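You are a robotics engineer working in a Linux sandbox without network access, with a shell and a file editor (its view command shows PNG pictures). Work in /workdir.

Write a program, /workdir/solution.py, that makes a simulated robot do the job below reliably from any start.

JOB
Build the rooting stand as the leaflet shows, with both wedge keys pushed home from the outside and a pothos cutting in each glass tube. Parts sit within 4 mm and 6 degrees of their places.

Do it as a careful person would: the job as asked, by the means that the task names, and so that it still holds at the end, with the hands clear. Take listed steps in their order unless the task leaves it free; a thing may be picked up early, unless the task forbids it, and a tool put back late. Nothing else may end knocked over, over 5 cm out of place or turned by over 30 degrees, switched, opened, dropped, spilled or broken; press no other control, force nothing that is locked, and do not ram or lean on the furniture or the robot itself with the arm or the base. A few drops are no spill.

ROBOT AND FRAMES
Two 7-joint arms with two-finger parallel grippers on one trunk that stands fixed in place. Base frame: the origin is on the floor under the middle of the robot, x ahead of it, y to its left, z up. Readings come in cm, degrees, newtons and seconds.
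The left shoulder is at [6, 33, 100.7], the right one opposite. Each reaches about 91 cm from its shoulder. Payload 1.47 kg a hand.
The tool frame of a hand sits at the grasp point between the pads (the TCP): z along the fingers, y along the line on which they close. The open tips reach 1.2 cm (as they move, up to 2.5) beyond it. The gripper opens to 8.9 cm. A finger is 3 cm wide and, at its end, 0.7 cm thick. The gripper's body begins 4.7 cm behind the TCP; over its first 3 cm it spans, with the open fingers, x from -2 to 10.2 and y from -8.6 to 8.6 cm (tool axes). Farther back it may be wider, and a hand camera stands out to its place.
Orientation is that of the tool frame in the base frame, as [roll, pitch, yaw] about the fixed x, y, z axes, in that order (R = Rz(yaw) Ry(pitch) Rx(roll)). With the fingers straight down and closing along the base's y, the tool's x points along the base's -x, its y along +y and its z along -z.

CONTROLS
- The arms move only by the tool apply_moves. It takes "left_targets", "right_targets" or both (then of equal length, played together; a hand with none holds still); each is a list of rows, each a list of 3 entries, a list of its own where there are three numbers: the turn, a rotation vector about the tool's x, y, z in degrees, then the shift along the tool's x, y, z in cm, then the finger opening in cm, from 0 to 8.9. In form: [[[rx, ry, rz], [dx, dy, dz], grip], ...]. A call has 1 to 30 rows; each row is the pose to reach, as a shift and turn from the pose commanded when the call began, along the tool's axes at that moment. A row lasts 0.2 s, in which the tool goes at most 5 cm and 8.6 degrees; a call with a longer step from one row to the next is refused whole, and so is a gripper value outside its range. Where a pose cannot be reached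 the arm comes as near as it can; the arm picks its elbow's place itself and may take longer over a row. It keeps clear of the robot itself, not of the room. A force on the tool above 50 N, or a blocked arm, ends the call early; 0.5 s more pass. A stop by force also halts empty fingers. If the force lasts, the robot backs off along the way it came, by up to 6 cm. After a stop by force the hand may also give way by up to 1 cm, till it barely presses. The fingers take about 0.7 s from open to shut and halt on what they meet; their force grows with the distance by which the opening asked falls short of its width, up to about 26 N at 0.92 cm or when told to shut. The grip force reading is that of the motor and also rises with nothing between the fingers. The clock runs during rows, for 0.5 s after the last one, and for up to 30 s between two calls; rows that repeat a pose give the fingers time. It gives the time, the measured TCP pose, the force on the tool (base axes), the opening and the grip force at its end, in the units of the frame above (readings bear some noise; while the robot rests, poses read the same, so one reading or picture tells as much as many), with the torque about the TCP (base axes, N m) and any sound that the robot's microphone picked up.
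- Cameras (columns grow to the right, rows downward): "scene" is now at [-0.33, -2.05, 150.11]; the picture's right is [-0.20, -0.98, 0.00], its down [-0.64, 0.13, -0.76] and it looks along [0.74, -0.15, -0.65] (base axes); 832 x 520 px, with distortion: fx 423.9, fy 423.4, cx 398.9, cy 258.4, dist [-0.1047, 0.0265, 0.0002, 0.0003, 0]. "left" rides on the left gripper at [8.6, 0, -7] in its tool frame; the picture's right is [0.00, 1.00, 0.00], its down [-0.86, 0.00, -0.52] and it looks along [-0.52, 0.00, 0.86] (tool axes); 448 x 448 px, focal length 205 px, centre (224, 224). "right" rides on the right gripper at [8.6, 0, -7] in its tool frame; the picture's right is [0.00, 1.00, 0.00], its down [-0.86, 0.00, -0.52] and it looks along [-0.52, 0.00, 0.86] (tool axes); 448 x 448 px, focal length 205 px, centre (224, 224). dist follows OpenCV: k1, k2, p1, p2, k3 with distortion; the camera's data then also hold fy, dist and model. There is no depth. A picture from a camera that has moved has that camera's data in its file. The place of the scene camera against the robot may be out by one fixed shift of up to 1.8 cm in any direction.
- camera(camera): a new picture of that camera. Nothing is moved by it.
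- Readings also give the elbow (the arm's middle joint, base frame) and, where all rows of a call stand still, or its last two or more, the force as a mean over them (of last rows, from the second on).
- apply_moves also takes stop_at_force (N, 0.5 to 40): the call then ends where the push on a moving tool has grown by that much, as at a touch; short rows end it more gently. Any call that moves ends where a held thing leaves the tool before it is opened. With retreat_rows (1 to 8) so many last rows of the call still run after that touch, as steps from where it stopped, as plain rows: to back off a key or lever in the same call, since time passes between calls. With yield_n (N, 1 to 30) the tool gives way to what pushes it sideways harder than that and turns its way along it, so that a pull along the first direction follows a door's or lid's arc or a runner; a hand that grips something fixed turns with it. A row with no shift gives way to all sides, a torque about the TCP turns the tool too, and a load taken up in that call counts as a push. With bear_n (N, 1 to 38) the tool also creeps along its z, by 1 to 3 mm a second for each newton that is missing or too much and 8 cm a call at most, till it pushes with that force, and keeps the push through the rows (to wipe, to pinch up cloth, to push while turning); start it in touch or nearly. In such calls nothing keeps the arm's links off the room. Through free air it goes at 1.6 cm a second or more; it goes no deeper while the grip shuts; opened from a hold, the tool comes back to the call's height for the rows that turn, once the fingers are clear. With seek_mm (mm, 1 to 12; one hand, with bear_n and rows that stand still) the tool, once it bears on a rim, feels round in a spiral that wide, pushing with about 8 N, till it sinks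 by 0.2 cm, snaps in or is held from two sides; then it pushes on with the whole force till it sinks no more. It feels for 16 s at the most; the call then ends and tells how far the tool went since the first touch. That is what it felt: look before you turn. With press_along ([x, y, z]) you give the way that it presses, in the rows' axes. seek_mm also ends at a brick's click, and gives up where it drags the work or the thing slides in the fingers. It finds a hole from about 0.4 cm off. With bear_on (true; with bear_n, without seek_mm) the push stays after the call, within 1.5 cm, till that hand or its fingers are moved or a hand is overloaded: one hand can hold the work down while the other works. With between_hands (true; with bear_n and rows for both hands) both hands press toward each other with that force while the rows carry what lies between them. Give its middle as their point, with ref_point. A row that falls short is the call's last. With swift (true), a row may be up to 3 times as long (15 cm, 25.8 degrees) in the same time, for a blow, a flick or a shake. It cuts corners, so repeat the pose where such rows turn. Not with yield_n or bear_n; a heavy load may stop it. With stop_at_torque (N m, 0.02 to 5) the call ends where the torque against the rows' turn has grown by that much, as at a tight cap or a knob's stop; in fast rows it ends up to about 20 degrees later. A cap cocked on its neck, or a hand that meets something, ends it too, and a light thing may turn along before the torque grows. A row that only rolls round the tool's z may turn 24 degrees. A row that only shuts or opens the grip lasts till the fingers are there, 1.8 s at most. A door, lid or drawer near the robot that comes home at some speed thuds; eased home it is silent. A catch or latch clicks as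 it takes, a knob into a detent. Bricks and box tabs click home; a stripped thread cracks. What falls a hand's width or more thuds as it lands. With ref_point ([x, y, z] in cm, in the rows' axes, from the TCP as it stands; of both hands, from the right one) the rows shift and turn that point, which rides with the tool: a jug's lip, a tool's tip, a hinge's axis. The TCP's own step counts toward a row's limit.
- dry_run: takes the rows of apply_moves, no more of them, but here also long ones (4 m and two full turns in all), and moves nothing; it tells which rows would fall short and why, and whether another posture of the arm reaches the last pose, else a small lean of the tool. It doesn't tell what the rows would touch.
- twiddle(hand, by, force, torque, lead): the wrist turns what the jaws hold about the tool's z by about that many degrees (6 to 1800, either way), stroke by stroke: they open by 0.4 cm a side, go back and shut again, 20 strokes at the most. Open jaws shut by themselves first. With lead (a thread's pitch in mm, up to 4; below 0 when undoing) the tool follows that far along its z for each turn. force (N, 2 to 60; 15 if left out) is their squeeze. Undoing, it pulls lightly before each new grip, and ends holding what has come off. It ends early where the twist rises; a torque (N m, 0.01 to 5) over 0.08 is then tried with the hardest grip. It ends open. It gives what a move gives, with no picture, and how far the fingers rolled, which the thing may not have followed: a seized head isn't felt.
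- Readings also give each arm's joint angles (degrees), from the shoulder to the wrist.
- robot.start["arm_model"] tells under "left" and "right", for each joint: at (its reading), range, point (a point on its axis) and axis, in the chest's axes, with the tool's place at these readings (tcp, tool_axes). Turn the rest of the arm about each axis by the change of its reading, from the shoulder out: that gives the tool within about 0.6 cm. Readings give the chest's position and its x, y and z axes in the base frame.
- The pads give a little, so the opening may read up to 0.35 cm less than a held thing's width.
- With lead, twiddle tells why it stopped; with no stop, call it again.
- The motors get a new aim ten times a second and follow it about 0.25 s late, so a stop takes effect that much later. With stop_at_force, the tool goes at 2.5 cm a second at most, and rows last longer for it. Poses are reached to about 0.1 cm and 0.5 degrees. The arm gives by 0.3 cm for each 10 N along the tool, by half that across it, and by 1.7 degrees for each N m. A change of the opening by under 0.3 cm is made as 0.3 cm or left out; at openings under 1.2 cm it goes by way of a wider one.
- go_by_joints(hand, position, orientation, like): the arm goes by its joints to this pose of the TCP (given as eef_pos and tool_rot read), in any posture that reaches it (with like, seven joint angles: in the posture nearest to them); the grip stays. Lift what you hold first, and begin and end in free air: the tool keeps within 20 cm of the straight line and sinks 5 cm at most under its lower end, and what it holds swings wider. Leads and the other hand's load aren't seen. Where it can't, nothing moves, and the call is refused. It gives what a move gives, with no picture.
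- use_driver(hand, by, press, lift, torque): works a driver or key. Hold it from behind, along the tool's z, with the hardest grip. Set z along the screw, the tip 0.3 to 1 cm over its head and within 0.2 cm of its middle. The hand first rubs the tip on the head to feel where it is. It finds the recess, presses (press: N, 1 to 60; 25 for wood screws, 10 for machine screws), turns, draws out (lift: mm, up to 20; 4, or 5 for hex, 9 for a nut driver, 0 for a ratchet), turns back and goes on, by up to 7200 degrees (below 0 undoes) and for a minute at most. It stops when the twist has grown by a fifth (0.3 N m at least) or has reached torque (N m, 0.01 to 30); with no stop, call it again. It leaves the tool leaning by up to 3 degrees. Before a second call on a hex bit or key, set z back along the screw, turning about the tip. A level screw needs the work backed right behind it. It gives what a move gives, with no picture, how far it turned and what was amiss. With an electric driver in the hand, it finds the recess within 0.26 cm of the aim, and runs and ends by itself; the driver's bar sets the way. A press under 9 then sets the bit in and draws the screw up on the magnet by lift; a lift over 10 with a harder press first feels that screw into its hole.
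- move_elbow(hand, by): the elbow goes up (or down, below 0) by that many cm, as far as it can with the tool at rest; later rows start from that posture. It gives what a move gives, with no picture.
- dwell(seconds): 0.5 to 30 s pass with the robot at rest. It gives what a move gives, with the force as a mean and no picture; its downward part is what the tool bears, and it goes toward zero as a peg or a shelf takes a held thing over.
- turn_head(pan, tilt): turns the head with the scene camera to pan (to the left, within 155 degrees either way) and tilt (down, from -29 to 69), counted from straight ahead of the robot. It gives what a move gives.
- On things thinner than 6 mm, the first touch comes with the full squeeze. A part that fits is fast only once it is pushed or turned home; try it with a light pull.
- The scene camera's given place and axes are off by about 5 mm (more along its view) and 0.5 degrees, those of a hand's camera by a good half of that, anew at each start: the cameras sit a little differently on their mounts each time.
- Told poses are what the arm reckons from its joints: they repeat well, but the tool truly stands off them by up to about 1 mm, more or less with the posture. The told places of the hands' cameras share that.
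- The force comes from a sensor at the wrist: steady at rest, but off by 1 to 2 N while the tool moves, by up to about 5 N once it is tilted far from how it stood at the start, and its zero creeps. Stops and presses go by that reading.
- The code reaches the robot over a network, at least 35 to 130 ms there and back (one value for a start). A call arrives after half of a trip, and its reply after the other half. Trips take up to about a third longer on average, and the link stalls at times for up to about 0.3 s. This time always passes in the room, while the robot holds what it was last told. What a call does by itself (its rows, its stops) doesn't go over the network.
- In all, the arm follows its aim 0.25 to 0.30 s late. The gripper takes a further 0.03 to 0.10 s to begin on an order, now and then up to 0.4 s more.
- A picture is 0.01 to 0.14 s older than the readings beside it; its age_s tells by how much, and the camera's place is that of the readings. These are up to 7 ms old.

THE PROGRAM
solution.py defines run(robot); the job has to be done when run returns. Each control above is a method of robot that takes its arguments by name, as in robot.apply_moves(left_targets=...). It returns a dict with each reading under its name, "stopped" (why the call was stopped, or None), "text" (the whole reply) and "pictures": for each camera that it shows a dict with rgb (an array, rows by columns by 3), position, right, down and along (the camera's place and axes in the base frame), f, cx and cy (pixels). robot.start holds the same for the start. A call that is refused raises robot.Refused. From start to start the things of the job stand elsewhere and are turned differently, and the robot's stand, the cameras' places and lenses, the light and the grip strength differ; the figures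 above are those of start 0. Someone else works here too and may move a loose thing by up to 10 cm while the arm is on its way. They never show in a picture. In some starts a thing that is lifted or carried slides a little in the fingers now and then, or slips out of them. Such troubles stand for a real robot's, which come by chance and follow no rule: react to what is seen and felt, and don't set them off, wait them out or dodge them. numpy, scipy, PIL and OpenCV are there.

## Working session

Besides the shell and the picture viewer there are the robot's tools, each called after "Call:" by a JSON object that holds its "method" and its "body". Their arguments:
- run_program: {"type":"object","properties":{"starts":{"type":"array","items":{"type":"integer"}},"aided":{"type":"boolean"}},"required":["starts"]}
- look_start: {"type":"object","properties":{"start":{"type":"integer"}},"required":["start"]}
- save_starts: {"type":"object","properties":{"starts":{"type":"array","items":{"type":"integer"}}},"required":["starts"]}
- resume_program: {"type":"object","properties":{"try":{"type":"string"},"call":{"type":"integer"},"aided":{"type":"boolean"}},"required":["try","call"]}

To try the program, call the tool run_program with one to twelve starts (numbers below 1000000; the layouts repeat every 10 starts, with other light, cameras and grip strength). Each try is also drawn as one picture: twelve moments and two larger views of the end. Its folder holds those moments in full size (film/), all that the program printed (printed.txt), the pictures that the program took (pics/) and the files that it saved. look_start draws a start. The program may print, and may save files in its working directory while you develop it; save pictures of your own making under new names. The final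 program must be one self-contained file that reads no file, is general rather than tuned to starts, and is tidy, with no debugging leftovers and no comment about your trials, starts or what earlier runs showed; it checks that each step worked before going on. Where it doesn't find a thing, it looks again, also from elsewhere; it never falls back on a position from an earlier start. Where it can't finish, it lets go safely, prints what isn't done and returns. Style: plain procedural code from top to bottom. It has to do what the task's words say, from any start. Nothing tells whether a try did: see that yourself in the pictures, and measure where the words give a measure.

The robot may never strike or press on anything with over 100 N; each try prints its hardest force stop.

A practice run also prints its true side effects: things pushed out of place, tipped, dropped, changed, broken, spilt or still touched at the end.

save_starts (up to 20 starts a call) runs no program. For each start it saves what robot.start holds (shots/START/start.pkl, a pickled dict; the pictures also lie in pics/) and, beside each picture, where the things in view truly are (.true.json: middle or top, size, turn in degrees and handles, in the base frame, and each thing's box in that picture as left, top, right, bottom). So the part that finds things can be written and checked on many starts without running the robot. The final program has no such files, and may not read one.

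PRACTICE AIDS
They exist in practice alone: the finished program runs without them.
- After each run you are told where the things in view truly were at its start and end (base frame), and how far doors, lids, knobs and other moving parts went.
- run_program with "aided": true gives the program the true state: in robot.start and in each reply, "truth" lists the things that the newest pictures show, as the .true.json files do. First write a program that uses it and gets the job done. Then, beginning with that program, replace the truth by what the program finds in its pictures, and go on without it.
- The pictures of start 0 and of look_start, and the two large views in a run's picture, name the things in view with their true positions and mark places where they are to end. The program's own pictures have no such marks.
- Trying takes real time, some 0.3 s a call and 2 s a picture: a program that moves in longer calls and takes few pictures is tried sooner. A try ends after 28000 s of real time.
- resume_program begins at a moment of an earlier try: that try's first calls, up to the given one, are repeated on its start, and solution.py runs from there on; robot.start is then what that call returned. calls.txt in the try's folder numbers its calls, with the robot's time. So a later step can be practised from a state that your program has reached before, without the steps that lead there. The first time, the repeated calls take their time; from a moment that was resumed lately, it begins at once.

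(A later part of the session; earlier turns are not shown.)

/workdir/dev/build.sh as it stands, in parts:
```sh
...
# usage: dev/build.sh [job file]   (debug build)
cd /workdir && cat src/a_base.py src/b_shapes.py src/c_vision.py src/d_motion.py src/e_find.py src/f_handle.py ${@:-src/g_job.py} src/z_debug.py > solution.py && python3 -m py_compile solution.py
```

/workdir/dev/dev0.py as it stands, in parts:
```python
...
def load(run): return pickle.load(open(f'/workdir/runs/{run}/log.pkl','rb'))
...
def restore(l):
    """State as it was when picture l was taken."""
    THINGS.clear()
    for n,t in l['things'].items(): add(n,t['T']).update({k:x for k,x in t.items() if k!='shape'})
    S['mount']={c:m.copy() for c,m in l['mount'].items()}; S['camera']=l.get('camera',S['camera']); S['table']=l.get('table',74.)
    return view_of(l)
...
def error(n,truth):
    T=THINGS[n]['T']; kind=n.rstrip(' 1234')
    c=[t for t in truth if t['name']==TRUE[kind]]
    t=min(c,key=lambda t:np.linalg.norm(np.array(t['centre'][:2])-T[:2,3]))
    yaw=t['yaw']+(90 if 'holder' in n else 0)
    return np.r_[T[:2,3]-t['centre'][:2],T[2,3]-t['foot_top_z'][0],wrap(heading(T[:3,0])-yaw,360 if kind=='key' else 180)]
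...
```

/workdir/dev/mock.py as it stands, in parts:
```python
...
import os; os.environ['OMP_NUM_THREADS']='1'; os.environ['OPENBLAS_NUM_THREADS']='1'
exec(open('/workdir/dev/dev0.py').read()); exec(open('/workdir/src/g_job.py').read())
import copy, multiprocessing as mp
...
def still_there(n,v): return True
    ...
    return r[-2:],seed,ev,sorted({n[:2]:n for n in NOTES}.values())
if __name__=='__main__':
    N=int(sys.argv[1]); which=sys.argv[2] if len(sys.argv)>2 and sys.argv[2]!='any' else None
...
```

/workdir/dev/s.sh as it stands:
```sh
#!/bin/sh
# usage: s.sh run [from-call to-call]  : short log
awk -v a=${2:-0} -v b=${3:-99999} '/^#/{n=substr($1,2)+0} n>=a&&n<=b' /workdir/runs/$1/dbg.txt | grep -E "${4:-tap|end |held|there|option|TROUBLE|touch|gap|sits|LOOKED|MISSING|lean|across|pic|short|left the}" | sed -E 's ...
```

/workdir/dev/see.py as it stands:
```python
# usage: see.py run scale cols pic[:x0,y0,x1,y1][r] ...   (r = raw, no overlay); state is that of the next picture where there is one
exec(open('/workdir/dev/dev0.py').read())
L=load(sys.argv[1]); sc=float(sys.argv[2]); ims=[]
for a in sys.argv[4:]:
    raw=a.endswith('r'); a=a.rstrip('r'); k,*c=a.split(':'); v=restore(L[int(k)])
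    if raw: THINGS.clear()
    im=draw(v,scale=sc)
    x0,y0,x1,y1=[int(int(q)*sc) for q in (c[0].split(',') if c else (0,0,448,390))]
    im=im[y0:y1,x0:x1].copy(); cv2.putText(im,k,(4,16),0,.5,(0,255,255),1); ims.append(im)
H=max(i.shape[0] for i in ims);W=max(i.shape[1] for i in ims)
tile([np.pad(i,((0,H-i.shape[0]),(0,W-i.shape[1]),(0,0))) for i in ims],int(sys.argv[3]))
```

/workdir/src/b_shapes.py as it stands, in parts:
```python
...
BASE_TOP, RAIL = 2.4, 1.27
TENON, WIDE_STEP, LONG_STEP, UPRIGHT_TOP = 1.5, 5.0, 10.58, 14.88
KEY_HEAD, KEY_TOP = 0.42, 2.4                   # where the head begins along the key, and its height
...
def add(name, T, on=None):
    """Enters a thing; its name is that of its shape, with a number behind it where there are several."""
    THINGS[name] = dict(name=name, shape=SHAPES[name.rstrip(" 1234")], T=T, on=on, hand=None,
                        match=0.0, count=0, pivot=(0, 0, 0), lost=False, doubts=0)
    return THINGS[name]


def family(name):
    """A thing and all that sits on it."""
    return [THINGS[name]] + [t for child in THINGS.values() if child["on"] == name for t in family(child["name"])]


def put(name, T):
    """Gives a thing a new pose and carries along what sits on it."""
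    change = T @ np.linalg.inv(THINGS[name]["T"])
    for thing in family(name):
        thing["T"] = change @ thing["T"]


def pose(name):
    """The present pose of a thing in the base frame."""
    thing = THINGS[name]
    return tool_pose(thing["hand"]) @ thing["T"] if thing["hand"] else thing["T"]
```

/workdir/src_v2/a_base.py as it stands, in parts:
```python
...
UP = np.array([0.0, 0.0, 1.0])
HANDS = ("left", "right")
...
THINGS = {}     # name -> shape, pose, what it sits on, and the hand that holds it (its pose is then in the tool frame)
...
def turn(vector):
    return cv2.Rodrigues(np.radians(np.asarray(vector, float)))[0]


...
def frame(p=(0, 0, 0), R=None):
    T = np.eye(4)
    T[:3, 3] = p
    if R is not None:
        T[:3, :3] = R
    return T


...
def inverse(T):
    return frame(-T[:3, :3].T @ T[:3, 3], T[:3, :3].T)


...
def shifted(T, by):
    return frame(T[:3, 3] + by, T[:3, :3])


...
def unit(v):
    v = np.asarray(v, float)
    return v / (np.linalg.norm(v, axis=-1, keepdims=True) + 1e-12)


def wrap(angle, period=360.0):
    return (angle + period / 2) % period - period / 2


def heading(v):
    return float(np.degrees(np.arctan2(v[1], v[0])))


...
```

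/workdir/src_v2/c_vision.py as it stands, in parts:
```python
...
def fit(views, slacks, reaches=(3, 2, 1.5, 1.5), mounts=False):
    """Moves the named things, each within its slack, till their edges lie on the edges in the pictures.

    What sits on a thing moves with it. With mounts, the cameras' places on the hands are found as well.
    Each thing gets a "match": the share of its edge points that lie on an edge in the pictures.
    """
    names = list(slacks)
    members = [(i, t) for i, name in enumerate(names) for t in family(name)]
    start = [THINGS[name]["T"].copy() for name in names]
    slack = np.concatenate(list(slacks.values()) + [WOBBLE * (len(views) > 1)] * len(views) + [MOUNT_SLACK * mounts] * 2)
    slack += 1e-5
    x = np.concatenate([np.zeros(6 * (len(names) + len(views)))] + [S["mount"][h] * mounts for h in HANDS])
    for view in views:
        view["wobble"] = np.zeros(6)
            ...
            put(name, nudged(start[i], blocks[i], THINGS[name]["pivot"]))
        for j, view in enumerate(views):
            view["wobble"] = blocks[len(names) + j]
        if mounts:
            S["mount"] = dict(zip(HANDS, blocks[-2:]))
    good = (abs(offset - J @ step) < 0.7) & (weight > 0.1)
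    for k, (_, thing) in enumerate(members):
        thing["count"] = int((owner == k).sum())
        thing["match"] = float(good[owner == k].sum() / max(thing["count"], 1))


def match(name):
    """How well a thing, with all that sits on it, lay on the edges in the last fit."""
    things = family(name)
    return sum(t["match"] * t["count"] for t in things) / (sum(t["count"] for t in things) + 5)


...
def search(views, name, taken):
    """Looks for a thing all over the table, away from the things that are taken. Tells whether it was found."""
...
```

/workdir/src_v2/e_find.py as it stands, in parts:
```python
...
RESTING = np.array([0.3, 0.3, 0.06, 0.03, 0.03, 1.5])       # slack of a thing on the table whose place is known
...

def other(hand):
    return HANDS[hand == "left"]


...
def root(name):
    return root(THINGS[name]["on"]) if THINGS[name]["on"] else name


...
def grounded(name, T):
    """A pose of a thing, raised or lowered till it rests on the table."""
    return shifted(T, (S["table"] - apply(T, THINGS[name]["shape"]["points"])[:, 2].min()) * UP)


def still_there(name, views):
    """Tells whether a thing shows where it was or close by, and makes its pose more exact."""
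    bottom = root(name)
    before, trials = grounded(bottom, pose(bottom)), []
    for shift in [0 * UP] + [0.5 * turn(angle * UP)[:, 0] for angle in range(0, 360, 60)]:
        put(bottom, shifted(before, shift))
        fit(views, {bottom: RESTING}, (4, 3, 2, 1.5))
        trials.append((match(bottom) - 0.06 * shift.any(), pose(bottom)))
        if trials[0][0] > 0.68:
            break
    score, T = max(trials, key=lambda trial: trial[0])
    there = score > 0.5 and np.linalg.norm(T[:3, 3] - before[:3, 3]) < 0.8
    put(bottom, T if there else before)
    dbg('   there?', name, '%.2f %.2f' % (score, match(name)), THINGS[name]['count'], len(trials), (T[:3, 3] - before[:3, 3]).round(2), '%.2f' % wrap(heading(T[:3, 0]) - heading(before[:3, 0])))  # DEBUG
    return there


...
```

View /workdir/view/m.png

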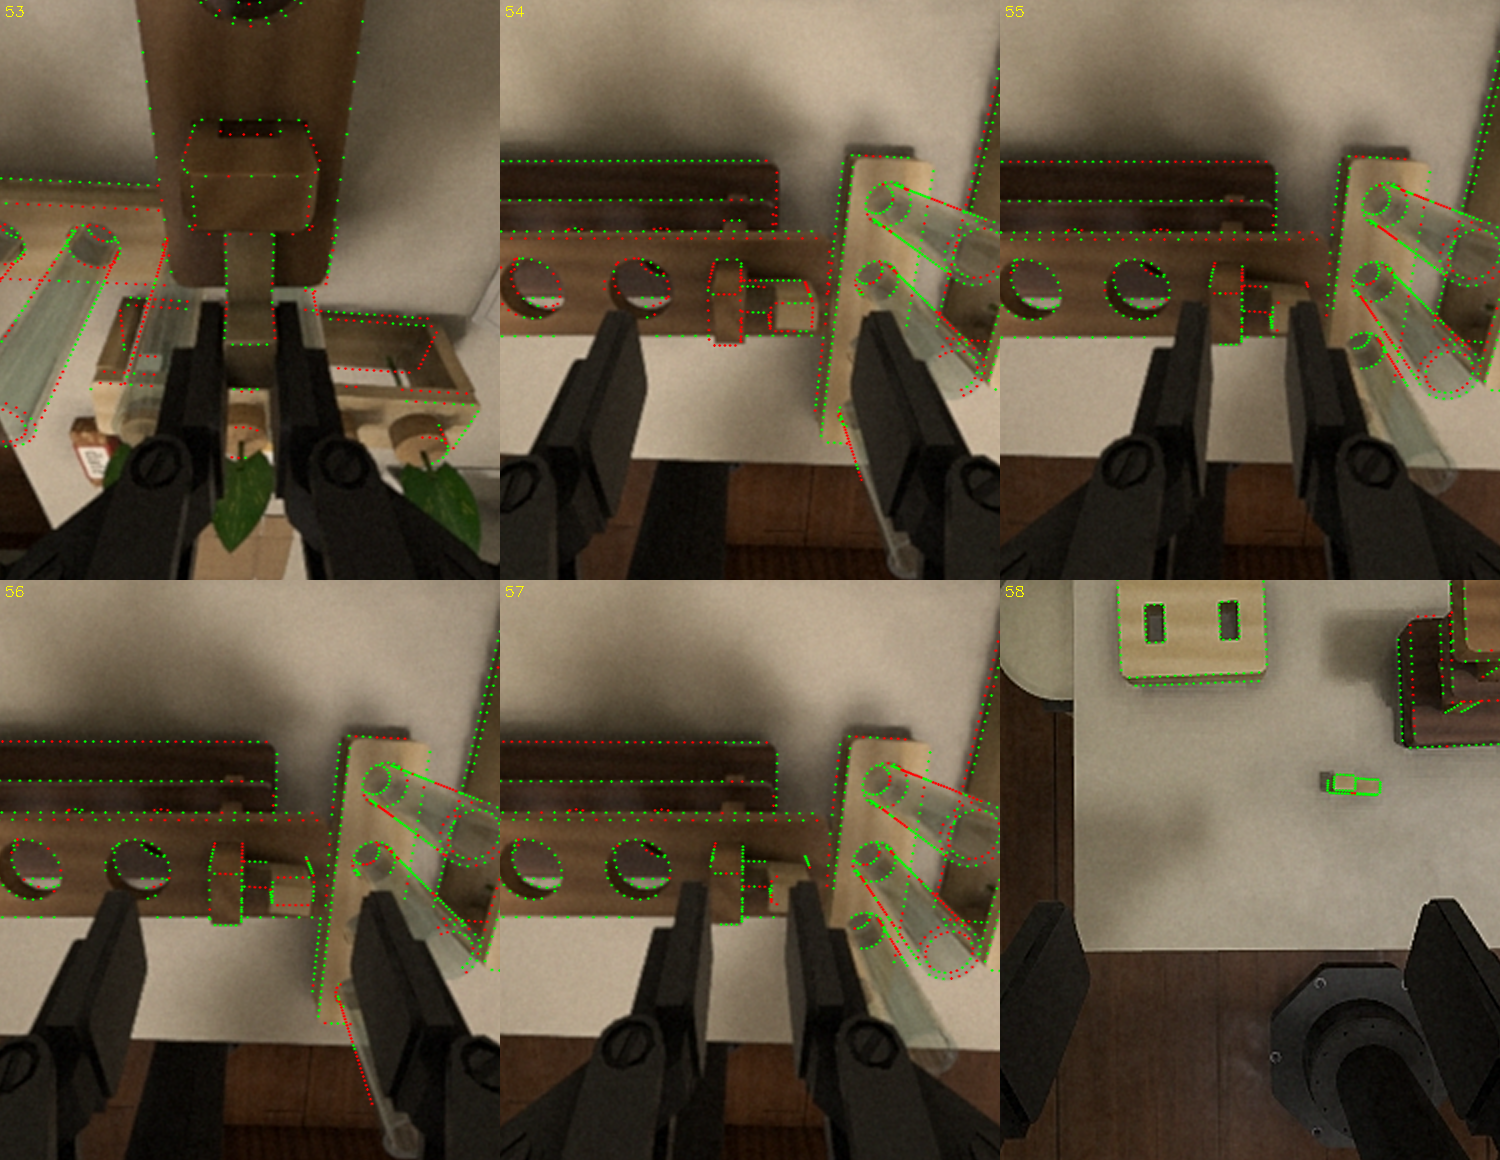

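```bash
cd /workdir && grep -n -A4 "def pinch" src_v1/g_job.py src_v2/g_job.py src/g_job.py; for r in 014_start48 014_start54 017_start62 016_start60; do echo $r; grep -A14 "end key" runs/$r/dbg.txt | grep -E "end key|move" | cut -c1-60 | awk 'NR<=12' ; grep -B3 -E "grip . 0 -> (2\.[6-9]|1\.2[0-9] 19.*\[[-0-9. ]* 3)" runs/$r/dbg.txt | grep -E "move|grip . 0 " | cut -c1-70 | head -6; done
```

```text
src_v1/g_job.py:167:    def pinch():
src_v1/g_job.py-168-        point = apply(key_seat(side), (2 - home / 2, -0.75 * side, 0.85))
src_v1/g_job.py-169-        return fingers_at(point, along(pose("base"), -90) + 90, 15, home)
src_v1/g_job.py-170-
src_v1/g_job.py-171-    make_room(hand)
--
src_v2/g_job.py:166:    def pinch():
src_v2/g_job.py-167-        point = apply(key_seat(side), (2 - home / 2, -0.75 * side, 0.85))
src_v2/g_job.py-168-        return fingers_at(point, along(pose("base"), -90) + 90, 15, home)
src_v2/g_job.py-169-
src_v2/g_job.py-170-    park(other(hand))
--
src/g_job.py:166:    def pinch():
src/g_job.py-167-        point = apply(key_seat(side), (2 - home / 2, -0.75 * side, 0.85))
src/g_job.py-168-        return fingers_at(point, along(pose("base"), -90) + 90, 15, home)
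src/g_job.py-169-
src/g_job.py-170-    park(other(hand))
014_start48
014_start54
      end key 2 0 [1.09 -0.04 -0.04] [-0.10 -0.20 0.00]
#205  302.3 move r [68.02 -10.62 96.81] e [-0.04 0.01 0.01] 
#206  303.4 move r [68.02 -10.62 98.92] e [-0.00 -0.01 0.04]
#208  307.4 move r [68.63 -8.14 95.34] e [0.04 0.04 0.05] [-
#212  312.8 move r [69.95 -8.39 90.53] e [0.07 0.02 0.03] [-
      end key 1 0 [1.03 0.03 -0.07] [0.00 -0.10 -0.40]
#238  355.8 move l [72.51 18.56 96.70] e [-0.06 -0.01 -0.03]
#239  356.9 move l [71.27 18.83 98.88] e [-0.04 -0.03 -0.03]
#241  360.9 move l [72.31 15.52 95.32] e [-0.04 0.01 0.02] [
#245  366.3 move l [73.67 15.37 90.52] e [0.03 0.03 -0.06] [
#212  312.8 move r [69.95 -8.39 90.53] e [0.07 0.02 0.03] [-0.0 -0.1 0
#214  319.7 grip r 0 -> 2.74 27.7 [0.0 0.4 0.2] 
#255  377.9 move l [73.63 15.42 90.46] e [-0.00 0.07 0.01] [-0.2 0.0 -
#257  385.1 grip l 0 -> 2.74 28.0 [-0.2 -0.9 -0.2] 
017_start62
      end key 2 0 [1.14 0.00 0.31] [0.40 -0.30 -0.10]
#199  283.9 move r [68.08 -9.66 96.93] e [-0.03 -0.10 -0.11]
#200  285.6 move r [68.08 -9.66 99.02] e [0.01 -0.07 -0.08] 
#203  291.5 move r [68.77 -6.93 95.45] e [0.02 -0.05 0.04] [
#206  295.9 move r [70.10 -7.22 90.66] e [-0.00 -0.02 -0.06]
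      end key 1 0 [1.15 -0.04 0.35] [-0.20 1.20 0.00]
#229  335.6 move l [72.87 20.99 90.10] e [0.06 0.06 0.01] [-
#230  336.9 move l [72.78 21.01 90.10] e [0.03 0.03 0.04] [-
#231  340.9 move l [72.50 19.23 90.10] e [0.05 0.00 0.01] [-
      end key 1 0.09 [1.11 0.03 0.38] [-0.20 0.00 0.10]
#233  343.7 move l [72.42 18.71 97.08] e [-0.00 0.11 -0.05] 
#234  345.4 move l [71.17 18.98 98.94] e [0.05 -0.00 -0.09] 
#206  295.9 move r [70.10 -7.22 90.66] e [-0.00 -0.02 -0.06] [0.2 -0.0
#208  302.6 grip r 0 -> 2.72 25.8 [0.4 1.1 -0.2] 
#397  615.0 move r [70.03 -7.19 90.59] e [0.04 -0.04 0.06] [-0.1 -0.1 
#399  621.6 grip r 0 -> 2.72 25.6 [0.0 1.5 0.4] 
016_start60
```

```bash
cd /workdir && sed -i 's/(2 - home \/ 2, -0.75 \* side, 0.85)/(2 - home \/ 2, 0.75 * side, 0.9)/' src/g_job.py && cat > dev/z.py <<'E'
import pickle,glob,collections
C=collections.defaultdict(collections.Counter)
for f in sorted(glob.glob('/workdir/runs/01[2-7]*/log.pkl')):
    L=pickle.load(open(f,'rb'))
    seen=set()
    for l in L[-25:]:
        for t in l['truth'] or []:
            k=(t['name'],tuple(t['foot_top_z']))
            if k not in seen: seen.add(k); C[t['name']][k[1]]+=1
for n in ('long rail','wide rail','stepped upright','wedge key','stand base'): print(n,C[n].most_common(5))
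E
python3 dev/z.py; dev/s.sh 017_start69 170 260 | head -60
```

```text
long rail [((85.6, 86.9), 13), ((74.0, 75.3), 7), ((76.5, 77.9), 2), ((76.4, 77.8), 2), ((75.9, 77.2), 2)]
wide rail [((79.9, 81.2), 13), ((74.0, 75.3), 8), ((76.5, 77.8), 3), ((90.7, 92.0), 1), ((90.3, 91.7), 1)]
stepped upright [((74.9, 89.8), 14), ((74.3, 89.2), 7), ((76.8, 91.7), 2), ((77.8, 92.7), 2), ((74.4, 89.6), 2)]
wedge key [((86.9, 89.3), 11), ((74.0, 76.4), 9), ((87.4, 90.1), 1), ((88.2, 90.6), 1), ((100.2, 102.6), 1)]
stand base [((74.0, 76.4), 19), ((74.3, 76.7), 1), ((74.1, 76.6), 1), ((74.3, 76.8), 1)]
#172 l049 there? key 1 0.86 0.86 65 1 [-0.05 0.25 -0.03] 0.35
 option key 1 right az 91 tilt 30 worth 0.03 cost 0.30
 option key 1 right az 91 tilt 30 worth 0.03 cost 0.30
#178 r050 there? key 1 0.71 0.71 51 1 [ 0.22 0.01 -0.01] 0.21
#180 r051 there? key 1 0.85 0.85 47 1 [-0.02 -0.04 -0.04] -0.45
#183 r052 held key 1 [0.86 0.74 0.69 0.42 0.37 0.42 0.39 0.21] 41 [-0.02 0.05 -0.11] [0.01 -0.01 -0.01]
 across right [0.00 -0.03 0.00]
#185 r053 there? base 0.83 0.83 92 1 [0.05 0.04 0.14] 0.16
 held key 1 [0.83 0.72 0.53 0.45 0.43 0.10 0.10 0.12] 16 [-0.00 -0.01 0.07] [-0.00 -0.01 0.01]
#187 r054 there? base 0.83 0.83 94 1 [-0. 0.03 0.13] -0.02
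 touch key 1 [2.87 0.05 -0.07]
 end key 1 0 [1.13 -0.07 -0.01] [0.00 -0.10 0.00]
#197 r055 there? base 0.75 0.75 58 1 [-0.06 0.06 0.21] 0.08
 gap key 1 [0.30 0.27 0.51 0.75 0.33 0.26 0.29 0.30] 68 [1.21 -0.11 0.00]
#204 r056 there? base 0.71 0.71 58 1 [ 0.01 -0.03 0.2 ] -0.21
 gap key 1 [0.87 0.53 0.38 0.41 0.35 0.28 0.27 0.32] 48 [0.07 -0.11 0.00]
 option key 2 left az -101 tilt 0 worth 0.24 cost 0.00
 option key 2 left az -101 tilt 0 worth 0.24 cost 0.00
#209 l057 there? key 2 0.92 0.92 90 1 [-0.02 -0.1 -0.03] -0.48
#211 l058 there? key 2 0.75 0.75 68 1 [-0.01 0.04 -0.03] -0.39
#214 l059 held key 2 [0.67 0.65 0.44 0.33 0.26 0.19 0.18 0.18] 60 [0.13 0.02 -0.12] [-0.00 0.01 -0.00]
 across left [0.00 -0.02 0.00]
#216 l060 there? base 0.36 0.33 32 7 [-0.07 0. -0.03] -0.50
#220 r061 #222 r062 #225 r063 LOOKED FOR base False [0.78, 0.25, 0.25, 0.24, 0.19] [71.85 8.28 74.08]
#227 l064 there? base 0.40 0.22 32 7 [-0.12 -0.06 0.01] -0.55
#231 r065 #233 r066 #236 r067 LOOKED FOR base False [0.78, 0.26, 0.25, 0.19, 0.19] [71.84 8.29 74.09]
#238 l068 there? base 0.40 0.18 49 7 [-0.12 -0.04 0.02] -0.65
#242 r069 #244 r070 #247 r071 LOOKED FOR base False [0.8, 0.27, 0.25, 0.19, 0.19] [71.85 8.29 74.09]
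TROUBLE the stand does not show where it should
#249 l072 there? base 0.35 0.18 49 7 [-0.13 -0.06 0.01] -0.54
#253 r073 #255 r074 #258 r075 LOOKED FOR base False [0.8, 0.24, 0.23, 0.23, 0.21] [71.83 8.30 74.09]
#260 l076 there? base 0.41 0.17 49 7 [-0.1 -0.06 0.01] -0.57
```

```bash
cd /workdir && sed -i 's/TENON, WIDE_STEP, LONG_STEP, UPRIGHT_TOP = 1.5, 5.0, 10.58, 14.88/TENON, WIDE_STEP, LONG_STEP, UPRIGHT_TOP = 1.5, 5.0, 10.7, 14.88/' src/b_shapes.py && python3 dev/see.py 017_start69 1.6 2 53 60 64 72
```

```text
(no output)
```

View /workdir/view/m.png

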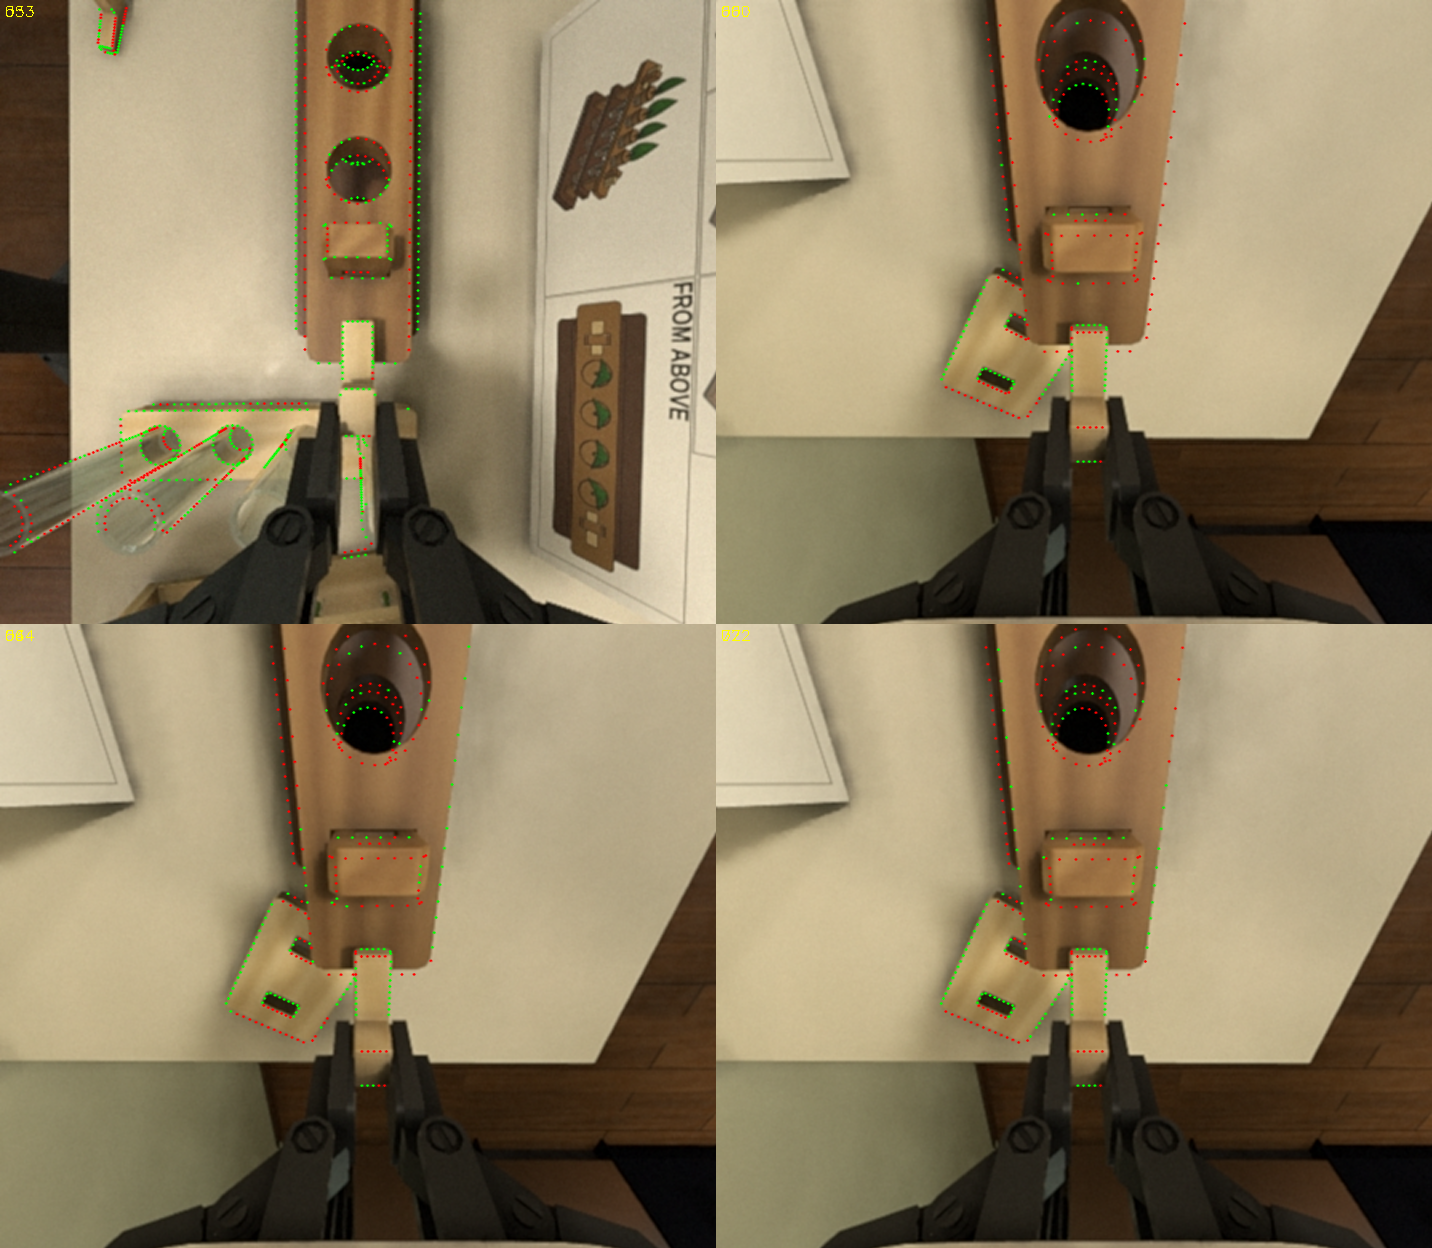

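```bash
cd /workdir && cat > dev/sway.py <<'E'
# per run: the long rail's offset from the base along the stand, as time goes on
import pickle,glob,sys,numpy as np
for f in sorted(glob.glob('/workdir/runs/%s*/log.pkl'%sys.argv[1])):
    L=pickle.load(open(f,'rb')); out=[]; base=None
    for l in L:
        T={t['name']:t for t in l['truth'] or []}
        base=T.get('stand base',base); r=T.get('long rail')
        if r and base and abs(r['foot_top_z'][0]-85.6)<.15:
            a=np.radians(base['yaw']); d=np.array(r['centre'][:2])-base['centre'][:2]
            u=np.array([np.cos(a),np.sin(a)]); u=u if abs(u[1])>.7 else np.array([-u[1],u[0]]); u*=np.sign(u[1])
            v='%.1f'%(d@u)
            if not out or out[-1][1]!=v: out.append((l['name'],v))
    print(f.split('/')[-2],' '.join('%s:%s'%o for o in out))
E
python3 dev/sway.py 01; python3 - <<'E'
import pickle
L=pickle.load(open('/workdir/runs/017_start69/log.pkl','rb'))
print(L[60]['truth'])
E
```

```text
010_start32 037:0.0
011_start32 000:0.0 016:-0.2 017:0.0 023:-0.7 024:-1.0 025:-1.1 026:0.0 029:0.5 030:0.1 052:0.0 061:-0.0
012_start32 000:0.0
013_start40 037:-0.1 043:0.0
013_start41 033:-0.1
013_start43 037:0.0
013_start44 032:0.0
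013_start45 037:0.0
014_start42 
014_start46 
014_start47 032:0.0 034:-0.1 045:0.0
014_start48 
014_start49 037:-0.1
014_start51 032:-0.1 056:0.0
014_start54 040:-0.1 052:0.0
015_start60 
016_start60 
017_start62 037:0.0 064:-0.1 065:0.0 085:0.1 100:0.0
017_start66 
017_start68 043:0.0 055:-0.1 067:0.0
017_start69 044:-0.0
[{'name': 'stand base', 'centre': [71.8, 8.2, 75.2], 'size': [28.0, 9.2, 2.4], 'yaw': -89.0, 'tilt': 0, 'foot_top_z': [74.0, 76.4]}, {'name': 'stepped upright', 'centre': [71.7, 19.4, 82.3], 'size': [1.2, 5.2, 14.9], 'yaw': -89.0, 'tilt': 0, 'foot_top_z': [74.9, 89.8]}, {'name': 'wedge key', 'centre': [71.9, -3.2, 88.1], 'size': [4.0, 1.2, 2.4], 'yaw': -88.0, 'tilt': 0, 'foot_top_z': [86.9, 89.3]}, {'name': 'stepped upright', 'centre': [71.9, -3.0, 82.3], 'size': [1.2, 5.2, 14.9], 'yaw': -91.0, 'tilt': 0, 'foot_top_z': [74.9, 89.8]}, {'name': 'wedge key', 'centre': [71.7, 24.2, 89.5], 'size': [4.0, 1.2, 2.4], 'yaw': 90.0, 'tilt': 0, 'foot_top_z': [88.3, 90.7]}, {'name': 'wide rail', 'centre': [71.8, 8.2, 80.5], 'size': [27.0, 5.6, 1.3], 'yaw': -89.0, 'tilt': 0, 'foot_top_z': [79.9, 81.2]}, {'name': 'long rail', 'centre': [71.9, 8.2, 86.2], 'size': [31.2, 4.6, 1.3], 'yaw': -89.0, 'tilt': 0, 'foot_top_z': [85.6, 86.9]}, {'name': 'glass tube', 'centre': [57.4, -14.1, 81.3], 'size': [2.7, 2.7, 13.5], 'yaw': -89.0, 'tilt': 0, 'foot_top_z': [74.6, 88.1]}, {'name': 'pothos cutting', 'centre': [58.5, -28.6, 82.4], 'size': [3.7, 3.2, 13.2], 'yaw': -11.0, 'tilt': 0, 'foot_top_z': [75.8, 89.0]}, {'name': 'glass tube', 'centre': [62.8, -14.0, 81.3], 'size': [2.7, 2.7, 13.5], 'yaw': -89.0, 'tilt': 0, 'foot_top_z': [74.6, 88.1]}, {'name': 'pothos cutting', 'centre': [63.8, -27.7, 82.4], 'size': [3.7, 3.2, 13.2], 'yaw': 29.0, 'tilt': 0, 'foot_top_z': [75.8, 89.0]}, {'name':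 'glass tube', 'centre': [68.2, -13.9, 81.3], 'size': [2.7, 2.7, 13.5], 'yaw': -89.0, 'tilt': 0, 'foot_top_z': [74.6, 88.1]}, {'name': 'pothos cutting', 'centre': [69.1, -26.9, 82.4], 'size': [3.7, 3.2, 13.2], 'yaw': 4.0, 'tilt': 0, 'foot_top_z': [75.8, 89.0]}, {'name': 'glass tube', 'centre': [73.6, -13.8, 81.3], 'size': [2.7, 2.7, 13.5], 'yaw': -89.0, 'tilt': 0, 'foot_top_z': [74.6, 88.1]}, {'name': 'pothos cutting', 'centre': [74.5, -26.0, 82.4], 'size': [3.7, 3.2, 13.2], 'yaw': 19.0, 'tilt': 0, 'foot_top_z': [75.8, 89.0]}, {'name': 'slotted block', 'centre': [77.2, 31.0, 74.9], 'size': [11.0, 8.0, 1.8], 'yaw': -120.0, 'tilt': 0, 'foot_top_z': [74.0, 75.8]}]
```

```bash
cd /workdir && cat > dev/t1.py <<'E'
exec(open('/workdir/dev/dev0.py').read())
def fixz():
    # raise the parts that were modelled too low
    for n in ('long rail','key 1','key 2'):
        if THINGS[n]['on']=='base': THINGS[n]['T']=shifted(THINGS[n]['T'],0.12*UP)
for run,ks in (('017_start69',(53,54,55,56,60,64,72)),('017_start62',range(46,62)),('017_start68',(52,53,54,55))):
    L=load(run); print(run,{h:L[ks[0]]['mount'][h].round(2) for h in HANDS},L[ks[0]]['table'])
    for k in ks:
        v=restore(L[k]); 
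        if THINGS['long rail']['on']!='base': continue
        fixz(); b=grounded('base',pose('base')); res=[]
        for dz in (-.4,-.2,0,.2,.4):
          for dy in (-.3,0,.3):
            put('base',shifted(b,(0,dy,dz))); fit([v],{'base':np.array([.3,.3,.3,.03,.03,1.5])},(4,3,2,1.5))
            res.append((match('base'),pose('base')))
        s,T=max(res,key=lambda r:r[0]); put('base',b); fit([v],{'base':RESTING},(4,3,2,1.5)); s0=match('base')
        print(k,v['hand'],'plain %.2f'%s0,'best %.2f'%s,(T[:3,3]-b[:3,3]).round(2),'%.2f'%wrap(heading(T[:3,0])-heading(b[:3,0])),sum(t['count'] for t in family('base')))
E
python3 dev/t1.py
```

```text
017_start69 {'left': array([-0.39, -0.23, -0.39, -0.2 , -0.16,  0.22]), 'right': array([ 0.05, -0.31,  0.42, -0.03,  0.3 , -0.06])} 73.99110597541927
53 right plain 0.87 best 0.87 [0.04 0.03 0.05] 0.18 279
54 right plain 0.84 best 0.84 [-0.   -0.01  0.1 ] -0.01 292
55 right plain 0.79 best 0.78 [-0.06  0.05  0.11] 0.04 466
56 right plain 0.72 best 0.72 [ 0.01 -0.04  0.1 ] -0.20 459
60 left plain 0.41 best 0.67 [-0.   -0.25  0.04] -0.37 167
64 left plain 0.42 best 0.66 [-0.04 -0.27  0.06] -0.33 165
72 left plain 0.35 best 0.66 [-0.05 -0.28  0.08] -0.37 166
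017_start62 {'left': array([-0.42,  0.11,  0.02,  0.45, -0.2 , -0.19]), 'right': array([-0.13,  0.06,  0.36, -0.03,  0.07, -0.  ])} 74.05387779838202
46 left plain 0.83 best 0.84 [0.03 0.1  0.12] 0.14 210
47 left plain 0.56 best 0.73 [ 0.46 -0.36 -0.34] 0.15 65
48 left plain 0.00 best 0.00 [-0.  -0.3 -0.4] 0.00 0
49 left plain 0.59 best 0.69 [ 0.36 -0.41 -0.27] -0.51 24
50 left plain 0.55 best 0.54 [ 0.26 -0.13 -0.19] 0.07 137
51 left plain 0.62 best 0.68 [0.   0.14 0.03] 0.05 225
52 right plain 0.53 best 0.58 [0.03 0.16 0.13] 0.12 214
53 right plain 0.55 best 0.74 [ 0.45  0.2  -0.27] -0.08 39
54 right plain 0.48 best 0.61 [ 0.29 -0.06 -0.07] 0.04 91
55 right plain 0.72 best 0.73 [0.04 0.09 0.13] 0.10 162
56 right plain 0.66 best 0.66 [-0.13  0.02  0.07] 0.13 184
57 right plain 0.62 best 0.64 [0.05 0.01 0.15] -0.07 503
58 right plain 0.68 best 0.69 [0.   0.1  0.12] -0.17 461
59 left plain 0.00 best 0.00 [ 0.  -0.3 -0.4] 0.00 0
60 left plain 0.00 best 0.00 [ 0.  -0.3 -0.4] 0.00 0
61 left plain 0.00 best 0.00 [ 0.  -0.3 -0.4] 0.00 0
017_start68 {'left': array([-0.04,  0.13,  0.31, -0.14,  0.03,  0.39]), 'right': array([-0.11, -0.19,  0.59, -0.13,  0.22,  0.05])} 74.07225148989755
52 right plain 0.71 best 0.72 [0.08 0.14 0.04] 0.12 133
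53 right plain 0.74 best 0.74 [-0.    0.02  0.05] -0.10 184
54 right plain 0.80 best 0.80 [ 0.01 -0.2   0.09] 0.00 491
55 right plain 0.79 best 0.79 [ 0.   -0.01  0.04] -0.18 445
```

```bash
cd /workdir && nproc && cat > dev/roc.py <<'E'
# still_there on logged pictures: as logged (should be there) and with the model displaced (should not)
exec(open('/workdir/dev/dev0.py').read())
import glob,re
from multiprocessing import Pool
cv2.setNumThreads(1)
def fixz():
    r=THINGS['long rail']
    if r['on']=='base' and (inverse(pose('base'))@r['T'])[2,3]<11.54:
        for n in ('long rail','key 1','key 2'):
            if THINGS[n]['on']=='base': THINGS[n]['T']=shifted(THINGS[n]['T'],0.12*UP)
def cases(run):
    out=[];k=None
    for line in open(f'/workdir/runs/{run}/dbg.txt'):
        m=re.search(r'pic \w+ (\d+)',line)
        if m: k=int(m.group(1)); continue
        m=re.match(r'\s+there\? ([a-z ]+?(?: \d)?) \d\.\d\d ',line)
        if m and k is not None: out.append((k,m.group(1))); k=None
    return out
INFO={}
def dbg(*a):
    if a[0].strip()=='there?': INFO['a']=a
def work(run):
    L=load(run); rng=np.random.default_rng(1); res=[]
    for k,name in cases(run):
        v=restore(L[k]); fixz(); b=root(name)
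        if THINGS[b]['hand']: continue
        try: e=error(b,v['truth'])
        except Exception: continue
        if np.linalg.norm(e[:2])>0.6 or abs(e[3])>4: continue
        for kind in ('same','along','any'):
            v=restore(L[k]); fixz(); T=pose(b)
            if kind=='along': put(b,T@frame((rng.choice([-1,1])*rng.uniform(1.3,6),0,0)))
            if kind=='any': put(b,shifted(T,rng.uniform(1.3,6)*turn(rng.uniform(0,360)*UP)[:,0]))
            t=time.process_time(); ok=still_there(name,[v])
            res.append((run,k,name,kind,bool(ok),float(INFO['a'][2].split()[0]),sum(t['count'] for t in family(b)),time.process_time()-t))
    return res
if __name__=='__main__':
    runs=[f.split('/')[-1] for p in sys.argv[1:] for f in sorted(glob.glob(f'/workdir/runs/{p}*'))]
    R=sum(Pool(4).map(work,runs,1),[]); pickle.dump(R,open('/tmp/roc.pkl','wb'))
    for kind in ('same','along','any'):
        r=[x for x in R if x[3]==kind]; s=np.array([x[5] for x in r])
        print(kind,len(r),'there',sum(x[4] for x in r),'pct',np.percentile(s,[0,1,5,25,50,75,95,99,100]).round(2),'t %.2f'%np.mean([x[7] for x in r]))
        bad=sorted([x for x in r if x[4]!=(kind=='same')],key=lambda x:x[5])
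        print('   ',[(x[0][-2:],x[1],x[2],x[5],x[6]) for x in bad[:14]])
E
export OMP_NUM_THREADS=1 OPENBLAS_NUM_THREADS=1; time python3 dev/roc.py 017 014_start54 014_start47
```

```text
2
same 340 there 320 pct [0.32 0.37 0.43 0.69 0.78 0.88 0.96 0.98 0.98] t 0.06
    [('69', 106, 'base', 0.32, 149), ('69', 72, 'base', 0.35, 153), ('69', 80, 'base', 0.37, 152), ('69', 98, 'base', 0.37, 150), ('69', 114, 'base', 0.37, 148), ('69', 128, 'base', 0.37, 148), ('69', 140, 'base', 0.37, 149), ('69', 144, 'base', 0.37, 146), ('69', 110, 'base', 0.38, 146), ('69', 68, 'base', 0.39, 153), ('69', 76, 'base', 0.39, 150), ('69', 94, 'base', 0.39, 149), ('69', 136, 'base', 0.39, 147), ('69', 148, 'base', 0.4, 149)]
along 340 there 65 pct [0.01 0.05 0.17 0.29 0.4  0.47 0.64 0.72 0.79] t 0.16
    [('62', 10, 'long rail', 0.5, 192), ('62', 18, 'base', 0.5, 187), ('62', 65, 'base', 0.5, 389), ('66', 80, 'wide rail', 0.5, 244), ('68', 56, 'base', 0.5, 560), ('47', 56, 'base', 0.5, 387), ('68', 13, 'long rail', 0.51, 281), ('54', 8, 'long rail', 0.51, 157), ('54', 75, 'base', 0.51, 428), ('54', 80, 'base', 0.51, 465), ('47', 91, 'base', 0.51, 152), ('68', 27, 'base', 0.52, 361), ('54', 59, 'base', 0.52, 399), ('54', 86, 'base', 0.52, 778)]
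any 340 there 8 pct [0.   0.   0.07 0.16 0.22 0.29 0.46 0.61 0.75] t 0.16
    [('68', 18, 'base', 0.51, 182), ('47', 78, 'cutting 2', 0.51, 156), ('62', 34, 'long rail', 0.52, 50), ('54', 57, 'base', 0.59, 59), ('68', 45, 'key 2', 0.62, 69), ('62', 66, 'base', 0.65, 360), ('47', 52, 'base', 0.65, 401), ('47', 33, 'key 2', 0.75, 23)]
real	1m7.321s
user	2m12.336s
sys	0m0.329s
```

```bash
cd /workdir && python3 - <<'E'
import re
p='src/c_vision.py'; s=open(p).read()
s=s.replace('''        thing["match"] = float(good[owner == k].sum() / max(thing["count"], 1))
''','''        thing["match"] = float(good[owner == k].sum() / max(thing["count"], 1))
    telling = unit(J[:, :3])[:, :2] ** 2
    return float(((good @ telling) / (telling.sum(0) + 2)).min())
''')
s=s.replace('''    Each thing gets a "match": the share of its edge points that lie on an edge in the pictures.
''','''    Each thing gets a "match": the share of its edge points that lie on an edge in the pictures. The result is
    that share for the first thing's lengthwise or crosswise edges, whichever is less.
''')
open(p,'w').write(s)
p='src/e_find.py'; s=open(p).read()
old=s[s.index("    for shift in [0 * UP] + [0.5"):s.index("    score, T = max(trials, key=lambda trial: trial[0])\n    there =")]
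new='''    for shift in NEARBY:
        put(bottom, shifted(before, shift))
        trials.append((fit(views, {bottom: RESTING}, (4, 3, 2, 1.5)) - 0.06 * shift.any(), pose(bottom)))
        if trials[-1][0] > 0.66:
            break
'''
s=s.replace(old,new)
s=s.replace('''

def other(hand):''','''NEARBY = [0 * UP] + [far * turn(angle * UP)[:, 0] for far, first in ((0.25, 0), (0.5, 30)) for angle in range(first, 360, 60)]


def other(hand):''',1)
open(p,'w').write(s)
E
export OMP_NUM_THREADS=1 OPENBLAS_NUM_THREADS=1; time python3 dev/roc.py 017 014_start54 014_start47
```

```text
same 340 there 314 pct [0.3  0.42 0.48 0.6  0.72 0.83 0.95 0.97 0.97] t 0.14
    [('54', 42, 'key 2', 0.3, 77), ('66', 72, 'wide rail', 0.37, 297), ('66', 35, 'wide rail', 0.4, 296), ('62', 53, 'key 2', 0.42, 68), ('69', 92, 'key 2', 0.42, 62), ('66', 51, 'wide rail', 0.43, 296), ('54', 45, 'key 2', 0.43, 94), ('66', 37, 'wide rail', 0.44, 299), ('66', 46, 'wide rail', 0.44, 299), ('66', 56, 'wide rail', 0.44, 297), ('62', 99, 'base', 0.45, 455), ('69', 58, 'key 2', 0.45, 62), ('62', 67, 'tube 1', 0.47, 670), ('66', 36, 'wide rail', 0.47, 296)]
along 340 there 18 pct [0.   0.   0.1  0.19 0.26 0.34 0.52 0.6  0.75] t 0.30
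    [('54', 72, 'tube 3', 0.51, 456), ('54', 82, 'cutting 1', 0.52, 222), ('47', 21, 'base', 0.52, 212), ('62', 34, 'long rail', 0.53, 162), ('68', 25, 'base', 0.53, 209), ('69', 40, 'long rail', 0.53, 289), ('54', 37, 'long rail', 0.53, 162), ('54', 85, 'base', 0.54, 415), ('47', 27, 'base', 0.54, 428), ('47', 74, 'cutting 1', 0.55, 209), ('62', 33, 'long rail', 0.56, 283), ('68', 44, 'key 2', 0.56, 94), ('54', 36, 'long rail', 0.56, 255), ('47', 32, 'base', 0.57, 483)]
any 340 there 0 pct [0.   0.   0.01 0.1  0.16 0.22 0.31 0.39 0.48] t 0.30
    []
real	2m8.770s
user	4m12.147s
sys	0m0.299s
```

```bash
cd /workdir && cat > dev/roc2.py <<'E'
exec(open('/workdir/dev/roc.py').read().split("if __name__")[0])
TR=[]
def still_there(name, views):
    bottom = root(name)
    before, trials = grounded(bottom, pose(bottom)), []
    for shift in NEARBY:
        put(bottom, shifted(before, shift))
        w=fit(views, {bottom: RESTING}, (4, 3, 2, 1.5))
        trials.append((match(bottom),w,np.linalg.norm(pose(bottom)[:3,3]-before[:3,3]),sum(t['count'] for t in family(bottom))))
    INFO['a']=('','','0'); TR.append(np.array(trials)); return True
def work2(run):
    TR.clear(); r=work(run); return [x+(t,) for x,t in zip(r,TR)]
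if __name__=='__main__':
    runs=[f.split('/')[-1] for p in sys.argv[1:] for f in sorted(glob.glob(f'/workdir/runs/{p}*'))]
    pickle.dump(sum(Pool(2).map(work2,runs,1),[]),open('/tmp/roc2.pkl','wb'))
E
export OMP_NUM_THREADS=1 OPENBLAS_NUM_THREADS=1; time python3 dev/roc2.py 017_start62 017_start68 017_start69 014_start54 014_start47 014_start49 014_start51; cat > dev/roc3.py <<'E'
import pickle,numpy as np
R=pickle.load(open('/tmp/roc2.pkl','rb'))
for a in (0,0.3,0.5,0.7,1):
  out={}
  for x in R:
    t=x[-1]; s=(1-a)*t[:,0]+a*t[:,1]-0.05*(np.arange(len(t))>0); i=s.argmax()
    out.setdefault(x[3],[]).append(s[i] if t[i,2]<0.8 else 0)
  for th in (.42,.46,.5,.54):
    print(a,th,{k:int((np.array(v)>th).sum()) if k!='same' else int((np.array(v)<=th).sum()) for k,v in out.items()},len(out['same']))
a=.5
for x in R:
    t=x[-1]; s=(1-a)*t[:,0]+a*t[:,1]-0.05*(np.arange(len(t))>0); i=s.argmax()
    if x[3]=='same' and (s[i]<.54 or t[i,2]>.8): print(x[:3],t[i].round(2))
E
python3 dev/roc3.py
```

```text
0 0.42 {'same': 0, 'along': 192, 'any': 34} 436
0 0.46 {'same': 0, 'along': 140, 'any': 16} 436
0 0.5 {'same': 0, 'along': 103, 'any': 10} 436
0 0.54 {'same': 2, 'along': 73, 'any': 6} 436
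0.3 0.42 {'same': 0, 'along': 129, 'any': 10} 436
0.3 0.46 {'same': 0, 'along': 96, 'any': 6} 436
0.3 0.5 {'same': 1, 'along': 64, 'any': 5} 436
0.3 0.54 {'same': 5, 'along': 47, 'any': 3} 436
0.5 0.42 {'same': 0, 'along': 103, 'any': 5} 436
0.5 0.46 {'same': 0, 'along': 69, 'any': 5} 436
0.5 0.5 {'same': 1, 'along': 53, 'any': 3} 436
0.5 0.54 {'same': 8, 'along': 37, 'any': 3} 436
0.7 0.42 {'same': 0, 'along': 82, 'any': 5} 436
0.7 0.46 {'same': 1, 'along': 60, 'any': 3} 436
0.7 0.5 {'same': 5, 'along': 43, 'any': 3} 436
0.7 0.54 {'same': 19, 'along': 31, 'any': 0} 436
1 0.42 {'same': 2, 'along': 66, 'any': 3} 436
1 0.46 {'same': 8, 'along': 45, 'any': 1} 436
1 0.5 {'same': 19, 'along': 32, 'any': 0} 436
1 0.54 {'same': 33, 'along': 22, 'any': 0} 436
('017_start62', 67, 'tube 1') [5.10e-01 4.70e-01 6.00e-02 6.66e+02]
('017_start62', 70, 'base') [5.4e-01 4.8e-01 1.9e-01 3.4e+02]
('017_start62', 81, 'tube 1') [5.20e-01 5.00e-01 8.00e-02 6.66e+02]
('017_start62', 90, 'base') [5.40e-01 5.30e-01 1.40e-01 6.52e+02]
('017_start62', 99, 'base') [5.70e-01 4.50e-01 4.00e-02 4.46e+02]
('017_start62', 103, 'base') [5.60e-01 4.80e-01 1.00e-01 6.22e+02]
('017_start69', 106, 'base') [  0.61   0.56   0.25 153.  ]
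('014_start54', 42, 'key 2') [ 0.74  0.3   0.12 56.  ]
real	3m41.226s
user	7m13.334s
sys	0m0.310s
```

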